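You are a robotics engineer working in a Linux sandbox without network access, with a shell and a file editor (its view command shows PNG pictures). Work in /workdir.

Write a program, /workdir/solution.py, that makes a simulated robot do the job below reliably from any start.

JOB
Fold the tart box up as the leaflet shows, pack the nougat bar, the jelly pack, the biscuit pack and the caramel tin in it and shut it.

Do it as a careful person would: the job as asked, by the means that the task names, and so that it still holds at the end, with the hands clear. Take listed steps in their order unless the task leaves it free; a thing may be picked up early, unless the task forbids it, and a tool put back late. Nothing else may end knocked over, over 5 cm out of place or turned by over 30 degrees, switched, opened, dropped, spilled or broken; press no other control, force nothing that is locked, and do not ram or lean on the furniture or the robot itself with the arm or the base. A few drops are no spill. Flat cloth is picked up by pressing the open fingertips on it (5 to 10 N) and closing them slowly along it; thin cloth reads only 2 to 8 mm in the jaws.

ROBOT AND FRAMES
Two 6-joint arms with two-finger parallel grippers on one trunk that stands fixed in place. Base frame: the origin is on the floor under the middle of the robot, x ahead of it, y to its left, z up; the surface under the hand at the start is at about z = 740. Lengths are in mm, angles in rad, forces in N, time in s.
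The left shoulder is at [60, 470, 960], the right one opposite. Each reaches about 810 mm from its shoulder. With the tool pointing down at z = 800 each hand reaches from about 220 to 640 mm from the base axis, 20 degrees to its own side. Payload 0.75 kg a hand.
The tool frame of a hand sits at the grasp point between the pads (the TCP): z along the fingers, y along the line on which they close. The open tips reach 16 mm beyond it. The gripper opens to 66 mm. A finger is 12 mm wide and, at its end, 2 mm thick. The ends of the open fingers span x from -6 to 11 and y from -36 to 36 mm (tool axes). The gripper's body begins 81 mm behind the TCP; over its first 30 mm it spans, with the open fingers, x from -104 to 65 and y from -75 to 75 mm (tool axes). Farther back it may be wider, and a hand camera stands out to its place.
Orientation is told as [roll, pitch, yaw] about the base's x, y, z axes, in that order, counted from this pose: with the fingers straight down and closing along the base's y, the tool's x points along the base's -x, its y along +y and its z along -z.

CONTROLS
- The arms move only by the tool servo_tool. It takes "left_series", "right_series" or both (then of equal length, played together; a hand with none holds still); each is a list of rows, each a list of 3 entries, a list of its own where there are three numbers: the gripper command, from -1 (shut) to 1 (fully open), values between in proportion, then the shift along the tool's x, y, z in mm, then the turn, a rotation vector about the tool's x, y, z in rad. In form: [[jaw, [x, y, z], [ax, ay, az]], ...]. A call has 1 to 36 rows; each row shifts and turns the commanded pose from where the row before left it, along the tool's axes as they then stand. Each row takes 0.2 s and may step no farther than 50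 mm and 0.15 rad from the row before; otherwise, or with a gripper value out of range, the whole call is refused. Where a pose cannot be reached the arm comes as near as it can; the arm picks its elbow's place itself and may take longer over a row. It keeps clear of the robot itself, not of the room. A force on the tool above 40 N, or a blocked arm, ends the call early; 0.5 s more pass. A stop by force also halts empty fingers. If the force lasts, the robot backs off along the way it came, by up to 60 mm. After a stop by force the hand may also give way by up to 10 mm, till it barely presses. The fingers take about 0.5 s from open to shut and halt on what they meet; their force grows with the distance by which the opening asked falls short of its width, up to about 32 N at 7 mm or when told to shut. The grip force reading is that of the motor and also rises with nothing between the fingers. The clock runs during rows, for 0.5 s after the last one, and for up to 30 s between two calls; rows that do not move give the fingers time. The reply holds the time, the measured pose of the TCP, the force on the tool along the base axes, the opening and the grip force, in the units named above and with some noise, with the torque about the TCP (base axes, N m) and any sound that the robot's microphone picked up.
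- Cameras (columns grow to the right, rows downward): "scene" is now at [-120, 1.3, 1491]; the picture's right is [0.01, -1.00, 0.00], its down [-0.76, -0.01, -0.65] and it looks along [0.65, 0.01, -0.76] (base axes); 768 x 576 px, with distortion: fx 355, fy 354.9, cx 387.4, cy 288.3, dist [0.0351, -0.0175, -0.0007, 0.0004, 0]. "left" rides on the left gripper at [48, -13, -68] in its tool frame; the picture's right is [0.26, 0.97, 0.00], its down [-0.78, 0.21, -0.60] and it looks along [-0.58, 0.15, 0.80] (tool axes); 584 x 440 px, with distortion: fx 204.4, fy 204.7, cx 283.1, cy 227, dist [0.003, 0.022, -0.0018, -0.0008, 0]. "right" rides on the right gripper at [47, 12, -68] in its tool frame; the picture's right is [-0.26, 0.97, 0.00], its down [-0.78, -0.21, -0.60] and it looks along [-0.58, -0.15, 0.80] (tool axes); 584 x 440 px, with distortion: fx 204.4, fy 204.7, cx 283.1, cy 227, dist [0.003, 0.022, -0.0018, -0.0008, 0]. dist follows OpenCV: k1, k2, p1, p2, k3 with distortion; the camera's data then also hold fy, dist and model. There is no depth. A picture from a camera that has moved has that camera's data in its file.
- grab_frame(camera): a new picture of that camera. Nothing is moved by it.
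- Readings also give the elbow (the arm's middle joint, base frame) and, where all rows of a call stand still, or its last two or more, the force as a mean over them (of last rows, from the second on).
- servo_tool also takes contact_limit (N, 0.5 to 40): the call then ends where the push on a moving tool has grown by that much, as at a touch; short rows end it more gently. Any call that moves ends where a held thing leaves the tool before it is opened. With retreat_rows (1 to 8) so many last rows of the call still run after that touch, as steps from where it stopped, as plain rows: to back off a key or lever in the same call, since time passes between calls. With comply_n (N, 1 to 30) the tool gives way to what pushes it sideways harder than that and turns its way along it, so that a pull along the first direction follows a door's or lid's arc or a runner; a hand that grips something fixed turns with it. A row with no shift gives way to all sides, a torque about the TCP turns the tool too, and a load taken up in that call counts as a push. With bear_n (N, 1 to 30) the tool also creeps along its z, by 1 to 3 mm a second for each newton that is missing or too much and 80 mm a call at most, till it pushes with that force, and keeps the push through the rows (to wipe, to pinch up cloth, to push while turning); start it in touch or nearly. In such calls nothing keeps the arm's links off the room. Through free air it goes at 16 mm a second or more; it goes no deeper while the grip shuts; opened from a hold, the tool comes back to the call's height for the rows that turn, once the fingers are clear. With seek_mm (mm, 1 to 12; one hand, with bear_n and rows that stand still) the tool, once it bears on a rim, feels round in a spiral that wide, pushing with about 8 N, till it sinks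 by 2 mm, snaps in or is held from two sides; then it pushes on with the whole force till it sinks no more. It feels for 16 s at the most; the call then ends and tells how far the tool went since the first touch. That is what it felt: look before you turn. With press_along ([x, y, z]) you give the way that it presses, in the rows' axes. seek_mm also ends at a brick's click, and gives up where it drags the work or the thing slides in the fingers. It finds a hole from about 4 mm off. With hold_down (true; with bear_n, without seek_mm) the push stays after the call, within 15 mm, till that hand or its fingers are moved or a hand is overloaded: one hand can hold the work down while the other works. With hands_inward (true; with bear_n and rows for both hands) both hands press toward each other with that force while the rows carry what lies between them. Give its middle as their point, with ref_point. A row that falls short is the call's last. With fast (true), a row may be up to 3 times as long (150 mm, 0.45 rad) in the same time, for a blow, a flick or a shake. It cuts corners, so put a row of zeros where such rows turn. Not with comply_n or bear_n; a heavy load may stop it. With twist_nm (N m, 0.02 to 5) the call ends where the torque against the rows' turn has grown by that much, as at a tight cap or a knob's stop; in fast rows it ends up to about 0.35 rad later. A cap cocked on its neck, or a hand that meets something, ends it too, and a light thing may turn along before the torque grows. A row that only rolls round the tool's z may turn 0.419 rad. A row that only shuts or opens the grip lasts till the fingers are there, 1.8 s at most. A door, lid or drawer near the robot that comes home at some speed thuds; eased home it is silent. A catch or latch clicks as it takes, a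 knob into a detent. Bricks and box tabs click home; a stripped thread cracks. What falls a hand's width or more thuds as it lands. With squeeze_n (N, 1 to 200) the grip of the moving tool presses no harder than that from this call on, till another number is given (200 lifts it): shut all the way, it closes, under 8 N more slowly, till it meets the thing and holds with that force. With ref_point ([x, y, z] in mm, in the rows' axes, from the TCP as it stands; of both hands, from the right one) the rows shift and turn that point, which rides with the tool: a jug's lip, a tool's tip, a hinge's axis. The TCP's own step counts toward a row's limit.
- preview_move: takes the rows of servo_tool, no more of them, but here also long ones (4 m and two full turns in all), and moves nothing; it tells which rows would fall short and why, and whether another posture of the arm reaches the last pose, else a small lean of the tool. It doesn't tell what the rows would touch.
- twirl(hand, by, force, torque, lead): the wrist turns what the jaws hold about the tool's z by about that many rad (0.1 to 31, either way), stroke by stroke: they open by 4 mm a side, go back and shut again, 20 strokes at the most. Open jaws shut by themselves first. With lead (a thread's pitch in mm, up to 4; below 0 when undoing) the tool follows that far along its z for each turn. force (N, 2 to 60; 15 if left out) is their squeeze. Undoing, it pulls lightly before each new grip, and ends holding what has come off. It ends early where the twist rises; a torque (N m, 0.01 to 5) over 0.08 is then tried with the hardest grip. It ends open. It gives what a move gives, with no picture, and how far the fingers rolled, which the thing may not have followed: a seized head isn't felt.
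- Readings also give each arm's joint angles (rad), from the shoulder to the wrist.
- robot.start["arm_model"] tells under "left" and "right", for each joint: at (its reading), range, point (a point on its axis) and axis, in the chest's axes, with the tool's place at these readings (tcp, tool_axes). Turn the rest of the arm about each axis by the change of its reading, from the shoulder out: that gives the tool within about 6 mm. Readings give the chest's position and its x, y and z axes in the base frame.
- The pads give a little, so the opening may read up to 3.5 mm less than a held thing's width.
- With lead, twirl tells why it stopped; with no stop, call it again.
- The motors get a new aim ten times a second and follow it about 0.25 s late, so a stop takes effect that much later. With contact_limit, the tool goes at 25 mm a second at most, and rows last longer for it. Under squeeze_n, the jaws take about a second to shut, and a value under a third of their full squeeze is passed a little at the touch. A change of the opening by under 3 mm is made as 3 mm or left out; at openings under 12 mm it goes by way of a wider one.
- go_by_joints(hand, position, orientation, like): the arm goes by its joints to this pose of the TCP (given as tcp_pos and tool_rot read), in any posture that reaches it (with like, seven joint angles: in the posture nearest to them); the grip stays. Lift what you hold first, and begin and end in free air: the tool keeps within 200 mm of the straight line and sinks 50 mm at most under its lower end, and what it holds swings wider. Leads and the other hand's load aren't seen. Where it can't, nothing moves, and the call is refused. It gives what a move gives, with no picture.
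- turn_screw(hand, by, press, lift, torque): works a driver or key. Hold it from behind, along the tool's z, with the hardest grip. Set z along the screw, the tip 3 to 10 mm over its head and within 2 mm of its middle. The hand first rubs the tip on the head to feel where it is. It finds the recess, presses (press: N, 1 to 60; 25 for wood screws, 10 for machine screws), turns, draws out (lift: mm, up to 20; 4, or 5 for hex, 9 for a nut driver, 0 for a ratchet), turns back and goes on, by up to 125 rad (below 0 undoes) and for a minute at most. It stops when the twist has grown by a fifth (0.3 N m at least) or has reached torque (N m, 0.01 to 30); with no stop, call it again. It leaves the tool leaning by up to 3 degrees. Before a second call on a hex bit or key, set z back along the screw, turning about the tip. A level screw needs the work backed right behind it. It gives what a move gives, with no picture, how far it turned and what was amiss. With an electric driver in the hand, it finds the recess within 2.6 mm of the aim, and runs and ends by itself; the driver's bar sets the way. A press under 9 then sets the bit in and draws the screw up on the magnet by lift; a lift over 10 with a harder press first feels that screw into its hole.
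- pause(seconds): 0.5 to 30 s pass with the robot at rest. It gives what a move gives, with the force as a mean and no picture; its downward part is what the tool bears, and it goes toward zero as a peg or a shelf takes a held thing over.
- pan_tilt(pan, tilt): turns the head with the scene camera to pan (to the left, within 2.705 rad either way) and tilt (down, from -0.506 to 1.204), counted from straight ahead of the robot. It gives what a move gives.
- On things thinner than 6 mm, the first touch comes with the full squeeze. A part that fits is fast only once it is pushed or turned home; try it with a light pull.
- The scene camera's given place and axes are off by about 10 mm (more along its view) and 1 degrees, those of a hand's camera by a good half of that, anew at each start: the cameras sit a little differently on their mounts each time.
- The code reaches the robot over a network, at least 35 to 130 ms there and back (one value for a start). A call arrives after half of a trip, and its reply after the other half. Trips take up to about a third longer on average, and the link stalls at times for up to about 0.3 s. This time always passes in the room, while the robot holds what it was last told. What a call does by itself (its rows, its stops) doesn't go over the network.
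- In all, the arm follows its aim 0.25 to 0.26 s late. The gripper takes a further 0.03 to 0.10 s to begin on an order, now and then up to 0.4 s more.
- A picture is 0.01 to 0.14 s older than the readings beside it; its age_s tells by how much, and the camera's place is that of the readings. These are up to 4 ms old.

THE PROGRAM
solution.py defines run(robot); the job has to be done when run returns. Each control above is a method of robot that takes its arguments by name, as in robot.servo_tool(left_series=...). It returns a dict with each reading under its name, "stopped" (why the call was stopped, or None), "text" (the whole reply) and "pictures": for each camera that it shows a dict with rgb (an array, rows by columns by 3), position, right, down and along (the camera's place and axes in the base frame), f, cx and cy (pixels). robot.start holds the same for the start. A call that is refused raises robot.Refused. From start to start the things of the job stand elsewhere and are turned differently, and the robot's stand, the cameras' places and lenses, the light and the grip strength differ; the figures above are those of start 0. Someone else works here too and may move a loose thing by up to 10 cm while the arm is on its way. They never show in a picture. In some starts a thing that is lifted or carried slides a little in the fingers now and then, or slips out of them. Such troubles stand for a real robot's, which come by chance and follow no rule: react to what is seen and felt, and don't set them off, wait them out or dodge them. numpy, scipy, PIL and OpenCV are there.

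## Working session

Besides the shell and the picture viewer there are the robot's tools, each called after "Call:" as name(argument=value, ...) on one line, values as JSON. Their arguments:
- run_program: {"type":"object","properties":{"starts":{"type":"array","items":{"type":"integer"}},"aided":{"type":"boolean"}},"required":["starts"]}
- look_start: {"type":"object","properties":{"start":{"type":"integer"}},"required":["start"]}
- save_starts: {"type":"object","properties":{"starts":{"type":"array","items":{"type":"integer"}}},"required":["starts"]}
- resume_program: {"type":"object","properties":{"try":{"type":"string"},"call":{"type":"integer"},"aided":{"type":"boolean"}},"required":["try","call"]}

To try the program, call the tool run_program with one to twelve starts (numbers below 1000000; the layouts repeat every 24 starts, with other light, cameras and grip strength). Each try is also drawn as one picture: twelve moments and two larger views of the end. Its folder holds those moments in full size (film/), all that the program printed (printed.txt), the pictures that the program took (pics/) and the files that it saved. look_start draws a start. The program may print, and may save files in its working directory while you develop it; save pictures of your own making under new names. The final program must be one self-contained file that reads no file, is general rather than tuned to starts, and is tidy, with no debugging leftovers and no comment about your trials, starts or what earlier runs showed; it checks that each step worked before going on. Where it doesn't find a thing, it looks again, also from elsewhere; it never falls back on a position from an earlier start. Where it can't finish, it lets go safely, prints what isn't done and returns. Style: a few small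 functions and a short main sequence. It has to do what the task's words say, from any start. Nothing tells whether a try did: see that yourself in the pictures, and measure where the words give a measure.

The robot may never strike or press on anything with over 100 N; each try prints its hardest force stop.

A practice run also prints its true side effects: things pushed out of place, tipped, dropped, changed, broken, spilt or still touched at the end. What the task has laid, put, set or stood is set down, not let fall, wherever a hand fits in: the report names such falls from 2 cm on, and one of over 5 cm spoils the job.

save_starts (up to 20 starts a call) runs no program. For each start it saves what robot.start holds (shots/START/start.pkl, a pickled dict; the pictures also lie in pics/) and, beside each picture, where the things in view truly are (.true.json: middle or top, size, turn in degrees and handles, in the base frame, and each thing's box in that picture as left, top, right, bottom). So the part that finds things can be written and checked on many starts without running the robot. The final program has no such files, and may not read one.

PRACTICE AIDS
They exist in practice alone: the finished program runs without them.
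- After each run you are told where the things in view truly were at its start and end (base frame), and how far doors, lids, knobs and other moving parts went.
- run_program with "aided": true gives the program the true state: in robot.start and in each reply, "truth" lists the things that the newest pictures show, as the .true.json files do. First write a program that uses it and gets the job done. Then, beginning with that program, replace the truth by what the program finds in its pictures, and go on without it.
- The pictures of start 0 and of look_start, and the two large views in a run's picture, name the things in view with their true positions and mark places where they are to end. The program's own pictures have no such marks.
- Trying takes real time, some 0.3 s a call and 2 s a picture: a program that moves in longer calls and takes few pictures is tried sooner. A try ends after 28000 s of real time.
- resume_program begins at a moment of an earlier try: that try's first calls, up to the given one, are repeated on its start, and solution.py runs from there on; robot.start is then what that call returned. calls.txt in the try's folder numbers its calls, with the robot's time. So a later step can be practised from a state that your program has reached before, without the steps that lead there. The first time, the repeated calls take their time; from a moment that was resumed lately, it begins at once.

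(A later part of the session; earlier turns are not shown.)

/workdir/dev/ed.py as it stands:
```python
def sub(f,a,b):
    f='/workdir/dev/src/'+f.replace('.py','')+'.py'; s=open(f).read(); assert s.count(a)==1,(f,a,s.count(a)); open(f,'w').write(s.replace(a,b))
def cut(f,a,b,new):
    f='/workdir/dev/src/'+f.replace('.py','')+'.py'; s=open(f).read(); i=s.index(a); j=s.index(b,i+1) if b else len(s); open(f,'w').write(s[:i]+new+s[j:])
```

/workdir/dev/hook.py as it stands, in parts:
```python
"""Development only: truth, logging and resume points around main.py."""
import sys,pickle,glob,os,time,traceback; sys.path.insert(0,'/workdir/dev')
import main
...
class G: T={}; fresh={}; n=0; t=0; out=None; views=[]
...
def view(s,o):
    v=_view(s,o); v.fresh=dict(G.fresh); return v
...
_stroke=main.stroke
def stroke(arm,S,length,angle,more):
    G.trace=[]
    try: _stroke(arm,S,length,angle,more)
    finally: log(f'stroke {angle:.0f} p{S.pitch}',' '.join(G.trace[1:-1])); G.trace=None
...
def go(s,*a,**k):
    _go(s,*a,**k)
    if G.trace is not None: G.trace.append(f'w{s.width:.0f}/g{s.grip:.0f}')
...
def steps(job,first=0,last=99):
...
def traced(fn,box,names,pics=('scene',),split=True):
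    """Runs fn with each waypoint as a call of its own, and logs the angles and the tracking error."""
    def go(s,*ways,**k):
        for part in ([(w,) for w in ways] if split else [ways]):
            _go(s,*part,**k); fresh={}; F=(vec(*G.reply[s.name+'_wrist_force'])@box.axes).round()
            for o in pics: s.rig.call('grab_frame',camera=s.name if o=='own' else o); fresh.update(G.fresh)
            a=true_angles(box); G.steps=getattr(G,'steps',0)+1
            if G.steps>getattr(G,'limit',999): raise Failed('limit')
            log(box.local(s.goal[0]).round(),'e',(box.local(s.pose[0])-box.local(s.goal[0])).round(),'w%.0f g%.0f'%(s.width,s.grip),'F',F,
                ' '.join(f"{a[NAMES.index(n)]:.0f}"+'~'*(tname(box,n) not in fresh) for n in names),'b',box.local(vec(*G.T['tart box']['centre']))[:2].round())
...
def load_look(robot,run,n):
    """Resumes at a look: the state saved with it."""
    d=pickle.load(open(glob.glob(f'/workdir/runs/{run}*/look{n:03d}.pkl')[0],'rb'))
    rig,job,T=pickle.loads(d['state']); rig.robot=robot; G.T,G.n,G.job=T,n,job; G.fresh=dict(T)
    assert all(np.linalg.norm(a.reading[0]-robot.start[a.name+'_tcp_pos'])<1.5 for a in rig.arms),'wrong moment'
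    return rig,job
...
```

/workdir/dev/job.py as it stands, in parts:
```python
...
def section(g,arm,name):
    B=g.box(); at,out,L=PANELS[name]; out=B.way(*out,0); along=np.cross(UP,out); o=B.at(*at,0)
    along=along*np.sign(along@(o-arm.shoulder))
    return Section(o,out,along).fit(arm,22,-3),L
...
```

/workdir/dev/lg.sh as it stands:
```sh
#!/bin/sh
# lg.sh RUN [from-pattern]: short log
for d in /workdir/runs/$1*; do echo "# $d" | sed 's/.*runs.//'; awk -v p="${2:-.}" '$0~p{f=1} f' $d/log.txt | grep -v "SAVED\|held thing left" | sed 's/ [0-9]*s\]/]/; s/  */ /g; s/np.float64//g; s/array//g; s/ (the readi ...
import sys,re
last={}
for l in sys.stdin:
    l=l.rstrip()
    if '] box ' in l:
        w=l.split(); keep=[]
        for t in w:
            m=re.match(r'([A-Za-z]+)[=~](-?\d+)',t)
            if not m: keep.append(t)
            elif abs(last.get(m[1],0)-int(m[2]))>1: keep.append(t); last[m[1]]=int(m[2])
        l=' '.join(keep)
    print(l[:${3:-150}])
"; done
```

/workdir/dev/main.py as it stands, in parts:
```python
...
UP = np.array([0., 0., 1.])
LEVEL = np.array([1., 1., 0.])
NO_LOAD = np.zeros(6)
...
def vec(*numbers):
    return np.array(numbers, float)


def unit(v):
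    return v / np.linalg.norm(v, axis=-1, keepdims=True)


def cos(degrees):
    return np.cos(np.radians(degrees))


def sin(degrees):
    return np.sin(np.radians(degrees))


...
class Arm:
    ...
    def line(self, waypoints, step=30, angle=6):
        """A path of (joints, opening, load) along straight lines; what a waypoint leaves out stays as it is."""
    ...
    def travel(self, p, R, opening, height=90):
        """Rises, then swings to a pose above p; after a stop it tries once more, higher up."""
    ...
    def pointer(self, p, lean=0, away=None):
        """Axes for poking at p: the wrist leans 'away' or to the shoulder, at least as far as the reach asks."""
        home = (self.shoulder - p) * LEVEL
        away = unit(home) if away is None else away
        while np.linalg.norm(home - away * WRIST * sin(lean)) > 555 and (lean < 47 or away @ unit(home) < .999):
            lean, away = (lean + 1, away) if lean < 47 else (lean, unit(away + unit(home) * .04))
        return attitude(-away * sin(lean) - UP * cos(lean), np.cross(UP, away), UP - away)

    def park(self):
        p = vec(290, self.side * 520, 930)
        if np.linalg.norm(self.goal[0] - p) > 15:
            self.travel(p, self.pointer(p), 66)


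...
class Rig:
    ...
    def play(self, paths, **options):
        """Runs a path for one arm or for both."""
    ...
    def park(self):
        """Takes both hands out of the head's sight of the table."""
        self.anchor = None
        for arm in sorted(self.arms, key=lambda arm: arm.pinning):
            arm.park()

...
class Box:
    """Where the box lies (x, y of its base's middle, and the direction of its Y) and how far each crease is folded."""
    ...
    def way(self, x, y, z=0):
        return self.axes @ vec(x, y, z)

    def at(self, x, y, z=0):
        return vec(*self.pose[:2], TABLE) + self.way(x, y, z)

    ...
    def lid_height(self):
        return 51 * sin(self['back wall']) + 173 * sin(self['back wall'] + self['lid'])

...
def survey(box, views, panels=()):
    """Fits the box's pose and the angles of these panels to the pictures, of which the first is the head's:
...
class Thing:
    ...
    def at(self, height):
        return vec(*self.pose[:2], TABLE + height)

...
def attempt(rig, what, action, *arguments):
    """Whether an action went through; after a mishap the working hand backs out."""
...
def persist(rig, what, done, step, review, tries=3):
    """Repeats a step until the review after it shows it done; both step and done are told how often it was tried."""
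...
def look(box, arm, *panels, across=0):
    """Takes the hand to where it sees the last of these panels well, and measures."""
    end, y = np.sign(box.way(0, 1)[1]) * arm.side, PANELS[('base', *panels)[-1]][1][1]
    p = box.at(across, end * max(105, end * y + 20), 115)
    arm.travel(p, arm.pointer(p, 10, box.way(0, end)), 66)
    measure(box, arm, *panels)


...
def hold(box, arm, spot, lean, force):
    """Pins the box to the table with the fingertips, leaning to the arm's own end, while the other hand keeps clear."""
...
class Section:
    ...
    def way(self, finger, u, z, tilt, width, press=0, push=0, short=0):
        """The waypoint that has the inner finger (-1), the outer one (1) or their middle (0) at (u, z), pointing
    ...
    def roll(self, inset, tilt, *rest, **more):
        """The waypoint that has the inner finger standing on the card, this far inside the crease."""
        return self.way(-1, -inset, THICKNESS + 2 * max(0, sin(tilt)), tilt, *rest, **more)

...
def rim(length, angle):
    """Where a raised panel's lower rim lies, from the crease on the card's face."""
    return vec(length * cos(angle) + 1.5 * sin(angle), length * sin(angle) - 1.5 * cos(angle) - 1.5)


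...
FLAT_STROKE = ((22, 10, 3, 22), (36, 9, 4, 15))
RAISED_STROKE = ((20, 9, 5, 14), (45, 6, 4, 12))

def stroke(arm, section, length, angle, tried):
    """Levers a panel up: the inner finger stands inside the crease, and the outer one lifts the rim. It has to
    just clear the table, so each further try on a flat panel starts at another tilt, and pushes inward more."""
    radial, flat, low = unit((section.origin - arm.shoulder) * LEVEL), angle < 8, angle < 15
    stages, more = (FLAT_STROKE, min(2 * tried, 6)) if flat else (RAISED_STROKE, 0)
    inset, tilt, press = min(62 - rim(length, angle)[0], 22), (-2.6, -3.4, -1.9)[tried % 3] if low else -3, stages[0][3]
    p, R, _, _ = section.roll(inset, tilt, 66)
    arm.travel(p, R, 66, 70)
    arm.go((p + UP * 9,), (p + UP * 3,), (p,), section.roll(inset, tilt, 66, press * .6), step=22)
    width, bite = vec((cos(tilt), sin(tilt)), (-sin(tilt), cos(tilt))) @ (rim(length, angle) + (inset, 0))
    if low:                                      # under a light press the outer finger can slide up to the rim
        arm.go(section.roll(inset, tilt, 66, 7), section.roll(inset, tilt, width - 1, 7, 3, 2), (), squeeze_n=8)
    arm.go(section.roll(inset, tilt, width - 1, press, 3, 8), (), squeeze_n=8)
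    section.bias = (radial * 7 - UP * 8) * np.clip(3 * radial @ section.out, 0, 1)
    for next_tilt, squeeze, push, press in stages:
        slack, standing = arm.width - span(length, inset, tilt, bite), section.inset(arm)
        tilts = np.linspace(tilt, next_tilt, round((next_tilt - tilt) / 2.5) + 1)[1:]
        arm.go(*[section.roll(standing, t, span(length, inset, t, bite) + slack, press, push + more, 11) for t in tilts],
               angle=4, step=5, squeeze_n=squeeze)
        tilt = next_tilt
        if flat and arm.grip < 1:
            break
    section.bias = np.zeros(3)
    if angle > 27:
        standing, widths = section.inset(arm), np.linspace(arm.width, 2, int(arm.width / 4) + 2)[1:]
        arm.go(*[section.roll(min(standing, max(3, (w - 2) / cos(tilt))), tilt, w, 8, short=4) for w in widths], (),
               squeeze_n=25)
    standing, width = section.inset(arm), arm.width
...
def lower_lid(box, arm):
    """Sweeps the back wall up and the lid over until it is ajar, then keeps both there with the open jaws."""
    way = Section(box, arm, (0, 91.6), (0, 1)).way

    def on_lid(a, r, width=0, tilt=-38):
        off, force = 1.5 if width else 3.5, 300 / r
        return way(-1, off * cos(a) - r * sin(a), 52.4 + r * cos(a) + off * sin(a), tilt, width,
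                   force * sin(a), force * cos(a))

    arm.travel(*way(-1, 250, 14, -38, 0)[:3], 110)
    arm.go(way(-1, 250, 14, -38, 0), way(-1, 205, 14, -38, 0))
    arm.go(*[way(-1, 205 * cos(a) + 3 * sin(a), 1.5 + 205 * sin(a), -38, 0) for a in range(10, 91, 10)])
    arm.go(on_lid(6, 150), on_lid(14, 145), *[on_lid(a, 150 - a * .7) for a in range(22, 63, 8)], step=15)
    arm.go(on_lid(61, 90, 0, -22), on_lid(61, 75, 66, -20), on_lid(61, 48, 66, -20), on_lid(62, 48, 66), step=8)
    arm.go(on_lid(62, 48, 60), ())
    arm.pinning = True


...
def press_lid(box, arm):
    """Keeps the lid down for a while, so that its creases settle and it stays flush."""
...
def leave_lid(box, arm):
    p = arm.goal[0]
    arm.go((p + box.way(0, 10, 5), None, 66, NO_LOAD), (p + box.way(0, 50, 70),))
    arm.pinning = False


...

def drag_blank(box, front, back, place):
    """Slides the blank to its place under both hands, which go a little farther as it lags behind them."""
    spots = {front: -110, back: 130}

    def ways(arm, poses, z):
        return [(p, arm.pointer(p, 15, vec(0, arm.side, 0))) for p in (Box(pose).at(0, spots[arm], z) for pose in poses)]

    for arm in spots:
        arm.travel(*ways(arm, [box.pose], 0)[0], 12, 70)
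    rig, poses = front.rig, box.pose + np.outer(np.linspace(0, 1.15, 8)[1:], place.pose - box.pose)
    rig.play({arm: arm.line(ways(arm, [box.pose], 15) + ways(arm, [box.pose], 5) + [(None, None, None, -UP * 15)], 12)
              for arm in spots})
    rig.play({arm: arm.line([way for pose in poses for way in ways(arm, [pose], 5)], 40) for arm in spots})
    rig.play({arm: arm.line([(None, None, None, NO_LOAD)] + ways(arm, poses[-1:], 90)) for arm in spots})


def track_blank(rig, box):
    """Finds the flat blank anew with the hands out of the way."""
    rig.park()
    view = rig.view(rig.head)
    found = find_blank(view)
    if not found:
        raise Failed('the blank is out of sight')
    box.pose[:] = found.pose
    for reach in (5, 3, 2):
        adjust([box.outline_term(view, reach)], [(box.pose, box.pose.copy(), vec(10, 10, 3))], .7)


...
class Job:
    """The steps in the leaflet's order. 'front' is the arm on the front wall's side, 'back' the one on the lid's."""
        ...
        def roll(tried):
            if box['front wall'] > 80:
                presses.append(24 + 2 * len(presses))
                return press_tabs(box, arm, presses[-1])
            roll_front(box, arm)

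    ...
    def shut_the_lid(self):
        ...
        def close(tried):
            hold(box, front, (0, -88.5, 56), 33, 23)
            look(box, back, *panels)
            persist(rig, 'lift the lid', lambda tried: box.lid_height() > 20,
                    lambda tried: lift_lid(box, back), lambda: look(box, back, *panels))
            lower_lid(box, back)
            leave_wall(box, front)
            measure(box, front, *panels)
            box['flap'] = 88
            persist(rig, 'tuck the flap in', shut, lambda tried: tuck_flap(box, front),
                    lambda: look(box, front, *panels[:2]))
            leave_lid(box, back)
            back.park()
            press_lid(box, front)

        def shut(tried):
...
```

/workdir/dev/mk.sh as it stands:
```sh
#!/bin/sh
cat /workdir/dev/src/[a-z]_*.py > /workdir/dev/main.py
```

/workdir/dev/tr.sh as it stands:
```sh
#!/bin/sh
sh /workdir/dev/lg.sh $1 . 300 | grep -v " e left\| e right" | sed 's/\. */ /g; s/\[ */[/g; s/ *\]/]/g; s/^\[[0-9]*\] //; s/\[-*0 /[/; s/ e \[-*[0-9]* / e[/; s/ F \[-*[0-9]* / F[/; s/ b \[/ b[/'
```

```bash
cd /workdir/dev; cat > /tmp/e.py <<'E'
import sys; sys.path.insert(0,'/workdir/dev')
from ed import *
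cut('g_moves','def stroke(',"    p, R, _, _ = section.roll(inset, tilt, 66)",'''def stroke(arm, section, length, angle, tried):
    """Levers a panel up: the inner finger stands inside the crease, and the outer one lifts the rim.
    Each further try on a flat panel starts at another tilt and pushes inward more."""
    radial, flat = unit((section.origin - arm.shoulder) * LEVEL), angle < 8
    stages, more = (FLAT_STROKE, min(2 * tried, 6)) if flat else (RAISED_STROKE, 0)
    inset, tilt, press = min(62 - rim(length, angle)[0], 22), (-3, -3.7, -2.3)[tried % 3 * flat], stages[0][3]
''')
sub('g_moves',"""    if low:                                      # under a light press the outer finger can slide up to the rim
        arm.go(section.roll(inset, tilt, 66, 7), section.roll(inset, tilt, width - 1, 7, 3, 2), (), squeeze_n=8)
""","")
sub('g_moves',"""round((next_tilt - tilt) / 2.5) + 1)[1:]
""","""round((next_tilt - tilt) / 2.5) + 1)[1:]
        if flat and tilt < 0:                    # an outer finger that sticks on the table gets time to slide to the rim
            tilts = np.r_[tilt + vec(.5, 1, 1.3, 1.6), tilts]
""")
cut('h_pack','def drag_blank','def track_blank','''def drag_blank(box, front, back, place):
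    """Slides the blank to its place under both hands, which go a little farther as it lags behind them.
    The hand with the shorter way presses less, so that the blank can turn under it."""
    def ways(arm, poses, z):
        return [(p, arm.pointer(p, 15, vec(0, arm.side, 0))) for p in (Box(pose).at(0, spots[arm], z) for pose in poses)]

    rig, spots = front.rig, {front: -110, back: 130}
    poses = box.pose + np.outer(np.linspace(0, 1.15, 8)[1:], place.pose - box.pose)
    distances = {arm: np.linalg.norm(place.at(0, y) - box.at(0, y)) for arm, y in spots.items()}
    loads = {arm: -UP * 17 * distance / max(distances.values()) for arm, distance in distances.items()}
    for arm in spots:
        arm.travel(*ways(arm, [box.pose], 0)[0], 12, 70)
    rig.play({arm: arm.line(ways(arm, [box.pose], 15) + ways(arm, [box.pose], 5) + [(None, None, None, loads[arm])], 12)
              for arm in spots})
    rig.play({arm: arm.line(ways(arm, poses, 5), 40) for arm in spots})
    rig.play({arm: arm.line([(None, None, None, NO_LOAD)] + ways(arm, poses[-1:], 90)) for arm in spots})


''')
sub('z_main',"""            press_lid(box, front)
""","""            persist(rig, 'press the lid home', lambda tried: tried and box.lid_height() < 56 + 4 * tried,
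                    lambda tried: press_lid(box, front), lambda: look(box, front, *panels[:2]))
""")
sub('z_main',"""            rig.park()
            look(box, front, *panels[:2])
            rig.park()
""","""            rig.park()
            survey(box, [rig.view(rig.head)], panels[:2]) if False else look(box, front, *panels[:2])
            rig.park()
""")
sub('z_main',"survey(box, [rig.view(rig.head)], panels[:2]) if False else look(box, front, *panels[:2])","look(box, front, *panels[:2])")
sub('g_moves',"""    arm.travel(*way(-1, 250, 14, -38, 0)[:3], 110)
    arm.go(way(-1, 250, 14, -38, 0), way(-1, 205, 14, -38, 0))
    arm.go(*[way(-1, 205 * cos(a) + 3 * sin(a), 1.5 + 205 * sin(a), -38, 0) for a in range(10, 91, 10)])
""","""    arm.travel(*way(-1, 250, 14, -38, 0)[:3], 110)
    arm.go(way(-1, 250, 14, -38, 0), way(-1, 205, 14, -38, 0))
    arm.go(*[way(-1, 205 * cos(a) + 3 * sin(a), 1.5 + 205 * sin(a), -38, 0) for a in range(10, 91, 10)])
""")
E
python3 /tmp/e.py && sh mk.sh; cd ..; cat > solution.py <<'E'
import sys; sys.path.insert(0,'/workdir/dev')
from hook import *
def run(robot):
    rig,job=load_look(robot,'132_start102',657)
    box,front,back=job.box,job.front,job.back; panels=('back wall','lid','flap')
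    leave_lid(box,back); rig.park(); look(box,front,*panels[:2]); rig.park()
    hold(box, front, (0, -88.5, 56), 33, 23)
    look(box, back, *panels)
    attempt(rig,'t',lambda:traced(lambda:lower_lid(box,back),box,['back wall','lid','near wing','far wing'],pics=('scene',)))
E
python3 -c "import solution"
```

```text
(no output)
```

Call:
resume_program(try="132_start102", call=657, aided=true)

```text
start 102: the program ran to its end; ended at 1422 s after 67 calls; force stops 0; side effects: tart box front is still touched; tart box roll is still touched; tart box lid is still touched; picture: runs/140_start102/film.png
truly, at the start (base frame, mm): tart box middle [479.0, -74.0, 741.0], turned 15.0 degrees; nougat bar middle [313.0, 328.0, 749.0], turned -83.0 degrees; tart box inside top [479.0, -72.0, 743.0], turned 15.0 degrees; jelly pack middle [400.0, 358.0, 749.0], turned -10.0 degrees; biscuit pack middle [451.0, -483.0, 749.0], turned 154.0 degrees; caramel tin middle [445.0, -345.0, 749.0], turned 5.0 degrees; tart box left lid wing middle [319.0, 124.0, 741.0], turned to 0.0 degrees (shut 90.0, open 0.0); tart box left back ear middle [340.0, 10.0, 741.0], turned to 0.0 degrees (shut 90.0, open 0.0); tart box left front ear middle [402.0, -216.0, 741.0], turned to -0.0 degrees (shut 90.0, open 0.0); tart box lid middle [419.0, 148.0, 741.0], turned to 0.0 degrees (shut 90.0, open 0.0); tart box inner wall middle [525.0, -242.0, 741.0], turned to 0.0 degrees (shut 90.0, open 0.0); tart box back wall middle [448.0, 40.0, 741.0], turned to -0.0 degrees (shut 90.0, open 0.0); tart box wall top middle [518.0, -215.0, 741.0], turned to -0.0 degrees (shut 90.0, open 0.0); tart box front wall middle [510.0, -187.0, 741.0], turned to -0.0 degrees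 (shut 90.0, open 0.0); tart box lid flap middle [390.0, 251.0, 741.0], turned to 0.0 degrees (shut 90.0, open 0.0); tart box left side middle [371.0, -103.0, 741.0], turned to 0.0 degrees (shut 90.0, open 0.0)
truly, at the end (base frame, mm): tart box middle [413.0, -95.0, 741.0], turned 3.0 degrees; nougat bar middle [427.0, -55.0, 752.0], turned -88.0 degrees; jelly pack middle [371.0, -55.0, 752.0], turned -87.0 degrees; biscuit pack middle [376.0, -138.0, 752.0], turned -86.0 degrees; tart box wall top middle [417.0, -183.0, 792.0], turned to 92.7 degrees (shut 90.0, open 0.0); tart box front wall middle [417.0, -187.0, 767.0], turned to 89.5 degrees (shut 90.0, open 0.0); tart box back wall middle [409.0, -4.0, 767.0], turned to 90.5 degrees (shut 90.0, open 0.0); tart box inner wall middle [416.0, -180.0, 767.0], turned to 86.5 degrees (shut 90.0, open 0.0); tart box lid flap middle [416.0, -169.0, 857.0], turned to 80.5 degrees (shut 90.0, open 0.0); tart box lid middle [412.0, -80.0, 833.0], turned to 61.5 degrees (shut 90.0, open 0.0); tart box right lid wing middle [492.0, -89.0, 817.0], turned to 96.9 degrees (shut 90.0, open 0.0); tart box left lid wing middle [331.0, -96.0, 817.0], turned to 90.5 degrees (shut 90.0, open 0.0); tart box right side middle [499.0, -91.0, 767.0], turned to 91.2 degrees (shut 90.0, open 0.0); tart box left side middle [326.0, -99.0, 767.0], turned to 89.6 degrees (shut 90.0, open 0.0); leaflet middle [793.0, -111.0, 873.0], turned -86.0 degrees
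truly, parts that move: tart box left lid wing turns from 90 (shut) to 0 (open) degrees: 0 at the start, 0 to 90.5 on the way, 90.5 at the end; tart box left back ear turns from 90 (shut) to 0 (open) degrees: 0 at the start, 0 to 90.2 on the way, 90.2 at the end; tart box left front ear turns from 90 (shut) to 0 (open) degrees: -0 at the start, -0 to -0 on the way, -0 at the end; tart box lid turns from 90 (shut) to 0 (open) degrees: 0 at the start, 0 to 65.8 on the way, 61.5 at the end; tart box inner wall turns from 90 (shut) to 0 (open) degrees: 0 at the start, 0 to 86.5 on the way, 86.5 at the end; tart box back wall turns from 90 (shut) to 0 (open) degrees: -0 at the start, -0 to 90.5 on the way, 90.5 at the end; tart box wall top turns from 90 (shut) to 0 (open) degrees: -0 at the start, -0 to 92.7 on the way, 92.7 at the end; tart box front wall turns from 90 (shut) to 0 (open) degrees: -0 at the start, -0 to 89.5 on the way, 89.5 at the end
```

```bash
cd /workdir; sh dev/tr.sh 140;  ls runs/140*/pics | grep png | tr '\n' ' '
```

```text
140_start102
see 419 -87 93 bw46 l34
see 418 -87 93 E -1 1 -1 1
see 420 -87 93 bw46 l34 f76(80)
[342 14] e[-6 4] w0 g23 F[2 3] 46 33 90~ 97 b[-7 -8]
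[297 14] e[-7 6] w0 g23 F[4 4] 46 33 90~ 97 b[-7 -8]
[294 37] e[-5 3] w0 g23 F[-4 -6] 46 33 90~ 97 b[-7 -8]
[285 72] e[-5 3] w0 g23 F[-1 -6] 46 33 90 97 b[-7 -8]
[271 104] e[-3 4] w0 g23 F[1 -5] 46~ 33 90 97 b[-7 -8]
[251 133] e[-2 5] w0 g23 F[0 -6] 46~ 33 90 97 b[-7 -8]
[226 159] e[-1 5] w0 g23 F[0 -6] 46~ 33 90 97 b[-7 -8]
[197 179] e[-2 2] w0 g23 F[6 -1] 46~ 33 90 97 b[-7 -8]
[165 194] e[-2 3] w0 g23 F[7 -1] 46~ 33 90 97 b[-7 -8]
[130 203] e[-0 3] w0 g23 F[7 -0] 46~ 35 90 97 b[-7 -8]
[95 206] e[-0 2] w0 g23 F[9 -2] 46~ 38 90 97 b[-7 -8]
[79 202] e[-3 1] w0 g23 F[10 -1] 64 40 90 97 b[-7 -8]
[60 194] e[-2 2] w0 g23 F[10 -0] 68 42 90 97 b[-7 -8]
[44 179] e[-2 2] w0 g23 F[9 0] 71 46 90 97 b[-7 -8]
[30 166] e[-3 2] w0 g23 F[10 -0] 76 48 90 97 b[-7 -8]
[18 152] e[-3 2] w0 g22 F[11 1] 79 51 90 97 b[-7 -8]
[9 137] e[-2 3] w0 g23 F[11 1] 83 54 90 97 b[-7 -8]
[3 121] e[-3 3] w0 g22 F[11 2] 86 58 90 97 b[-7 -8]
[-1 106] e[-2 2] w0 g23 F[12 1] 90 60 90 97 b[-7 -8]
[15 99] e[-4 2] w0 g23 F[15 0] 90 60 90 97 b[-7 -8]
[58 79] e[-3 2] w66 g0 F[-14 0] 89 63 90 97 b[-7 -8]
[81 66] e[-4 1] w66 g0 F[-12 -0] 88 66 90 97 b[-7 -8]
[76 56] e[-3 -0] w66 g0 F[-9 -3] 90 65 90 97 b[-7 -8]
[74 58] e[-2 0] w60 g0 F[3 -3] 90 62 90 97 b[-7 -8]
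[74 58] e[-3 1] w60 g0 F[3 -3] 90 62 90 97 b[-7 -8]
717_right.png 722_scene.png 723_right.png 726_scene.png 727_right.png 732_scene.png 733_left.png 736_scene.png 738_scene.png 740_scene.png 742_scene.png 744_scene.png 746_scene.png 748_scene.png 750_scene.png 752_scene.png 754_scene.png 756_scene.png 758_scene.png 760_scene.png 762_scene.png 764_scene.png 766_scene.png 768_scene.png 770_scene.png 772_scene.png 774_scene.png 776_scene.png 778_scene.png 780_scene.png 782_scene.png 784_scene.png 
```

```bash
cd /workdir; cat > solution.py <<'E'
import sys; sys.path.insert(0,'/workdir/dev')
from hook import *
def run(robot): steps(Job(robot),0,7)
E
python3 -c "import solution"
```

```text
(no output)
```

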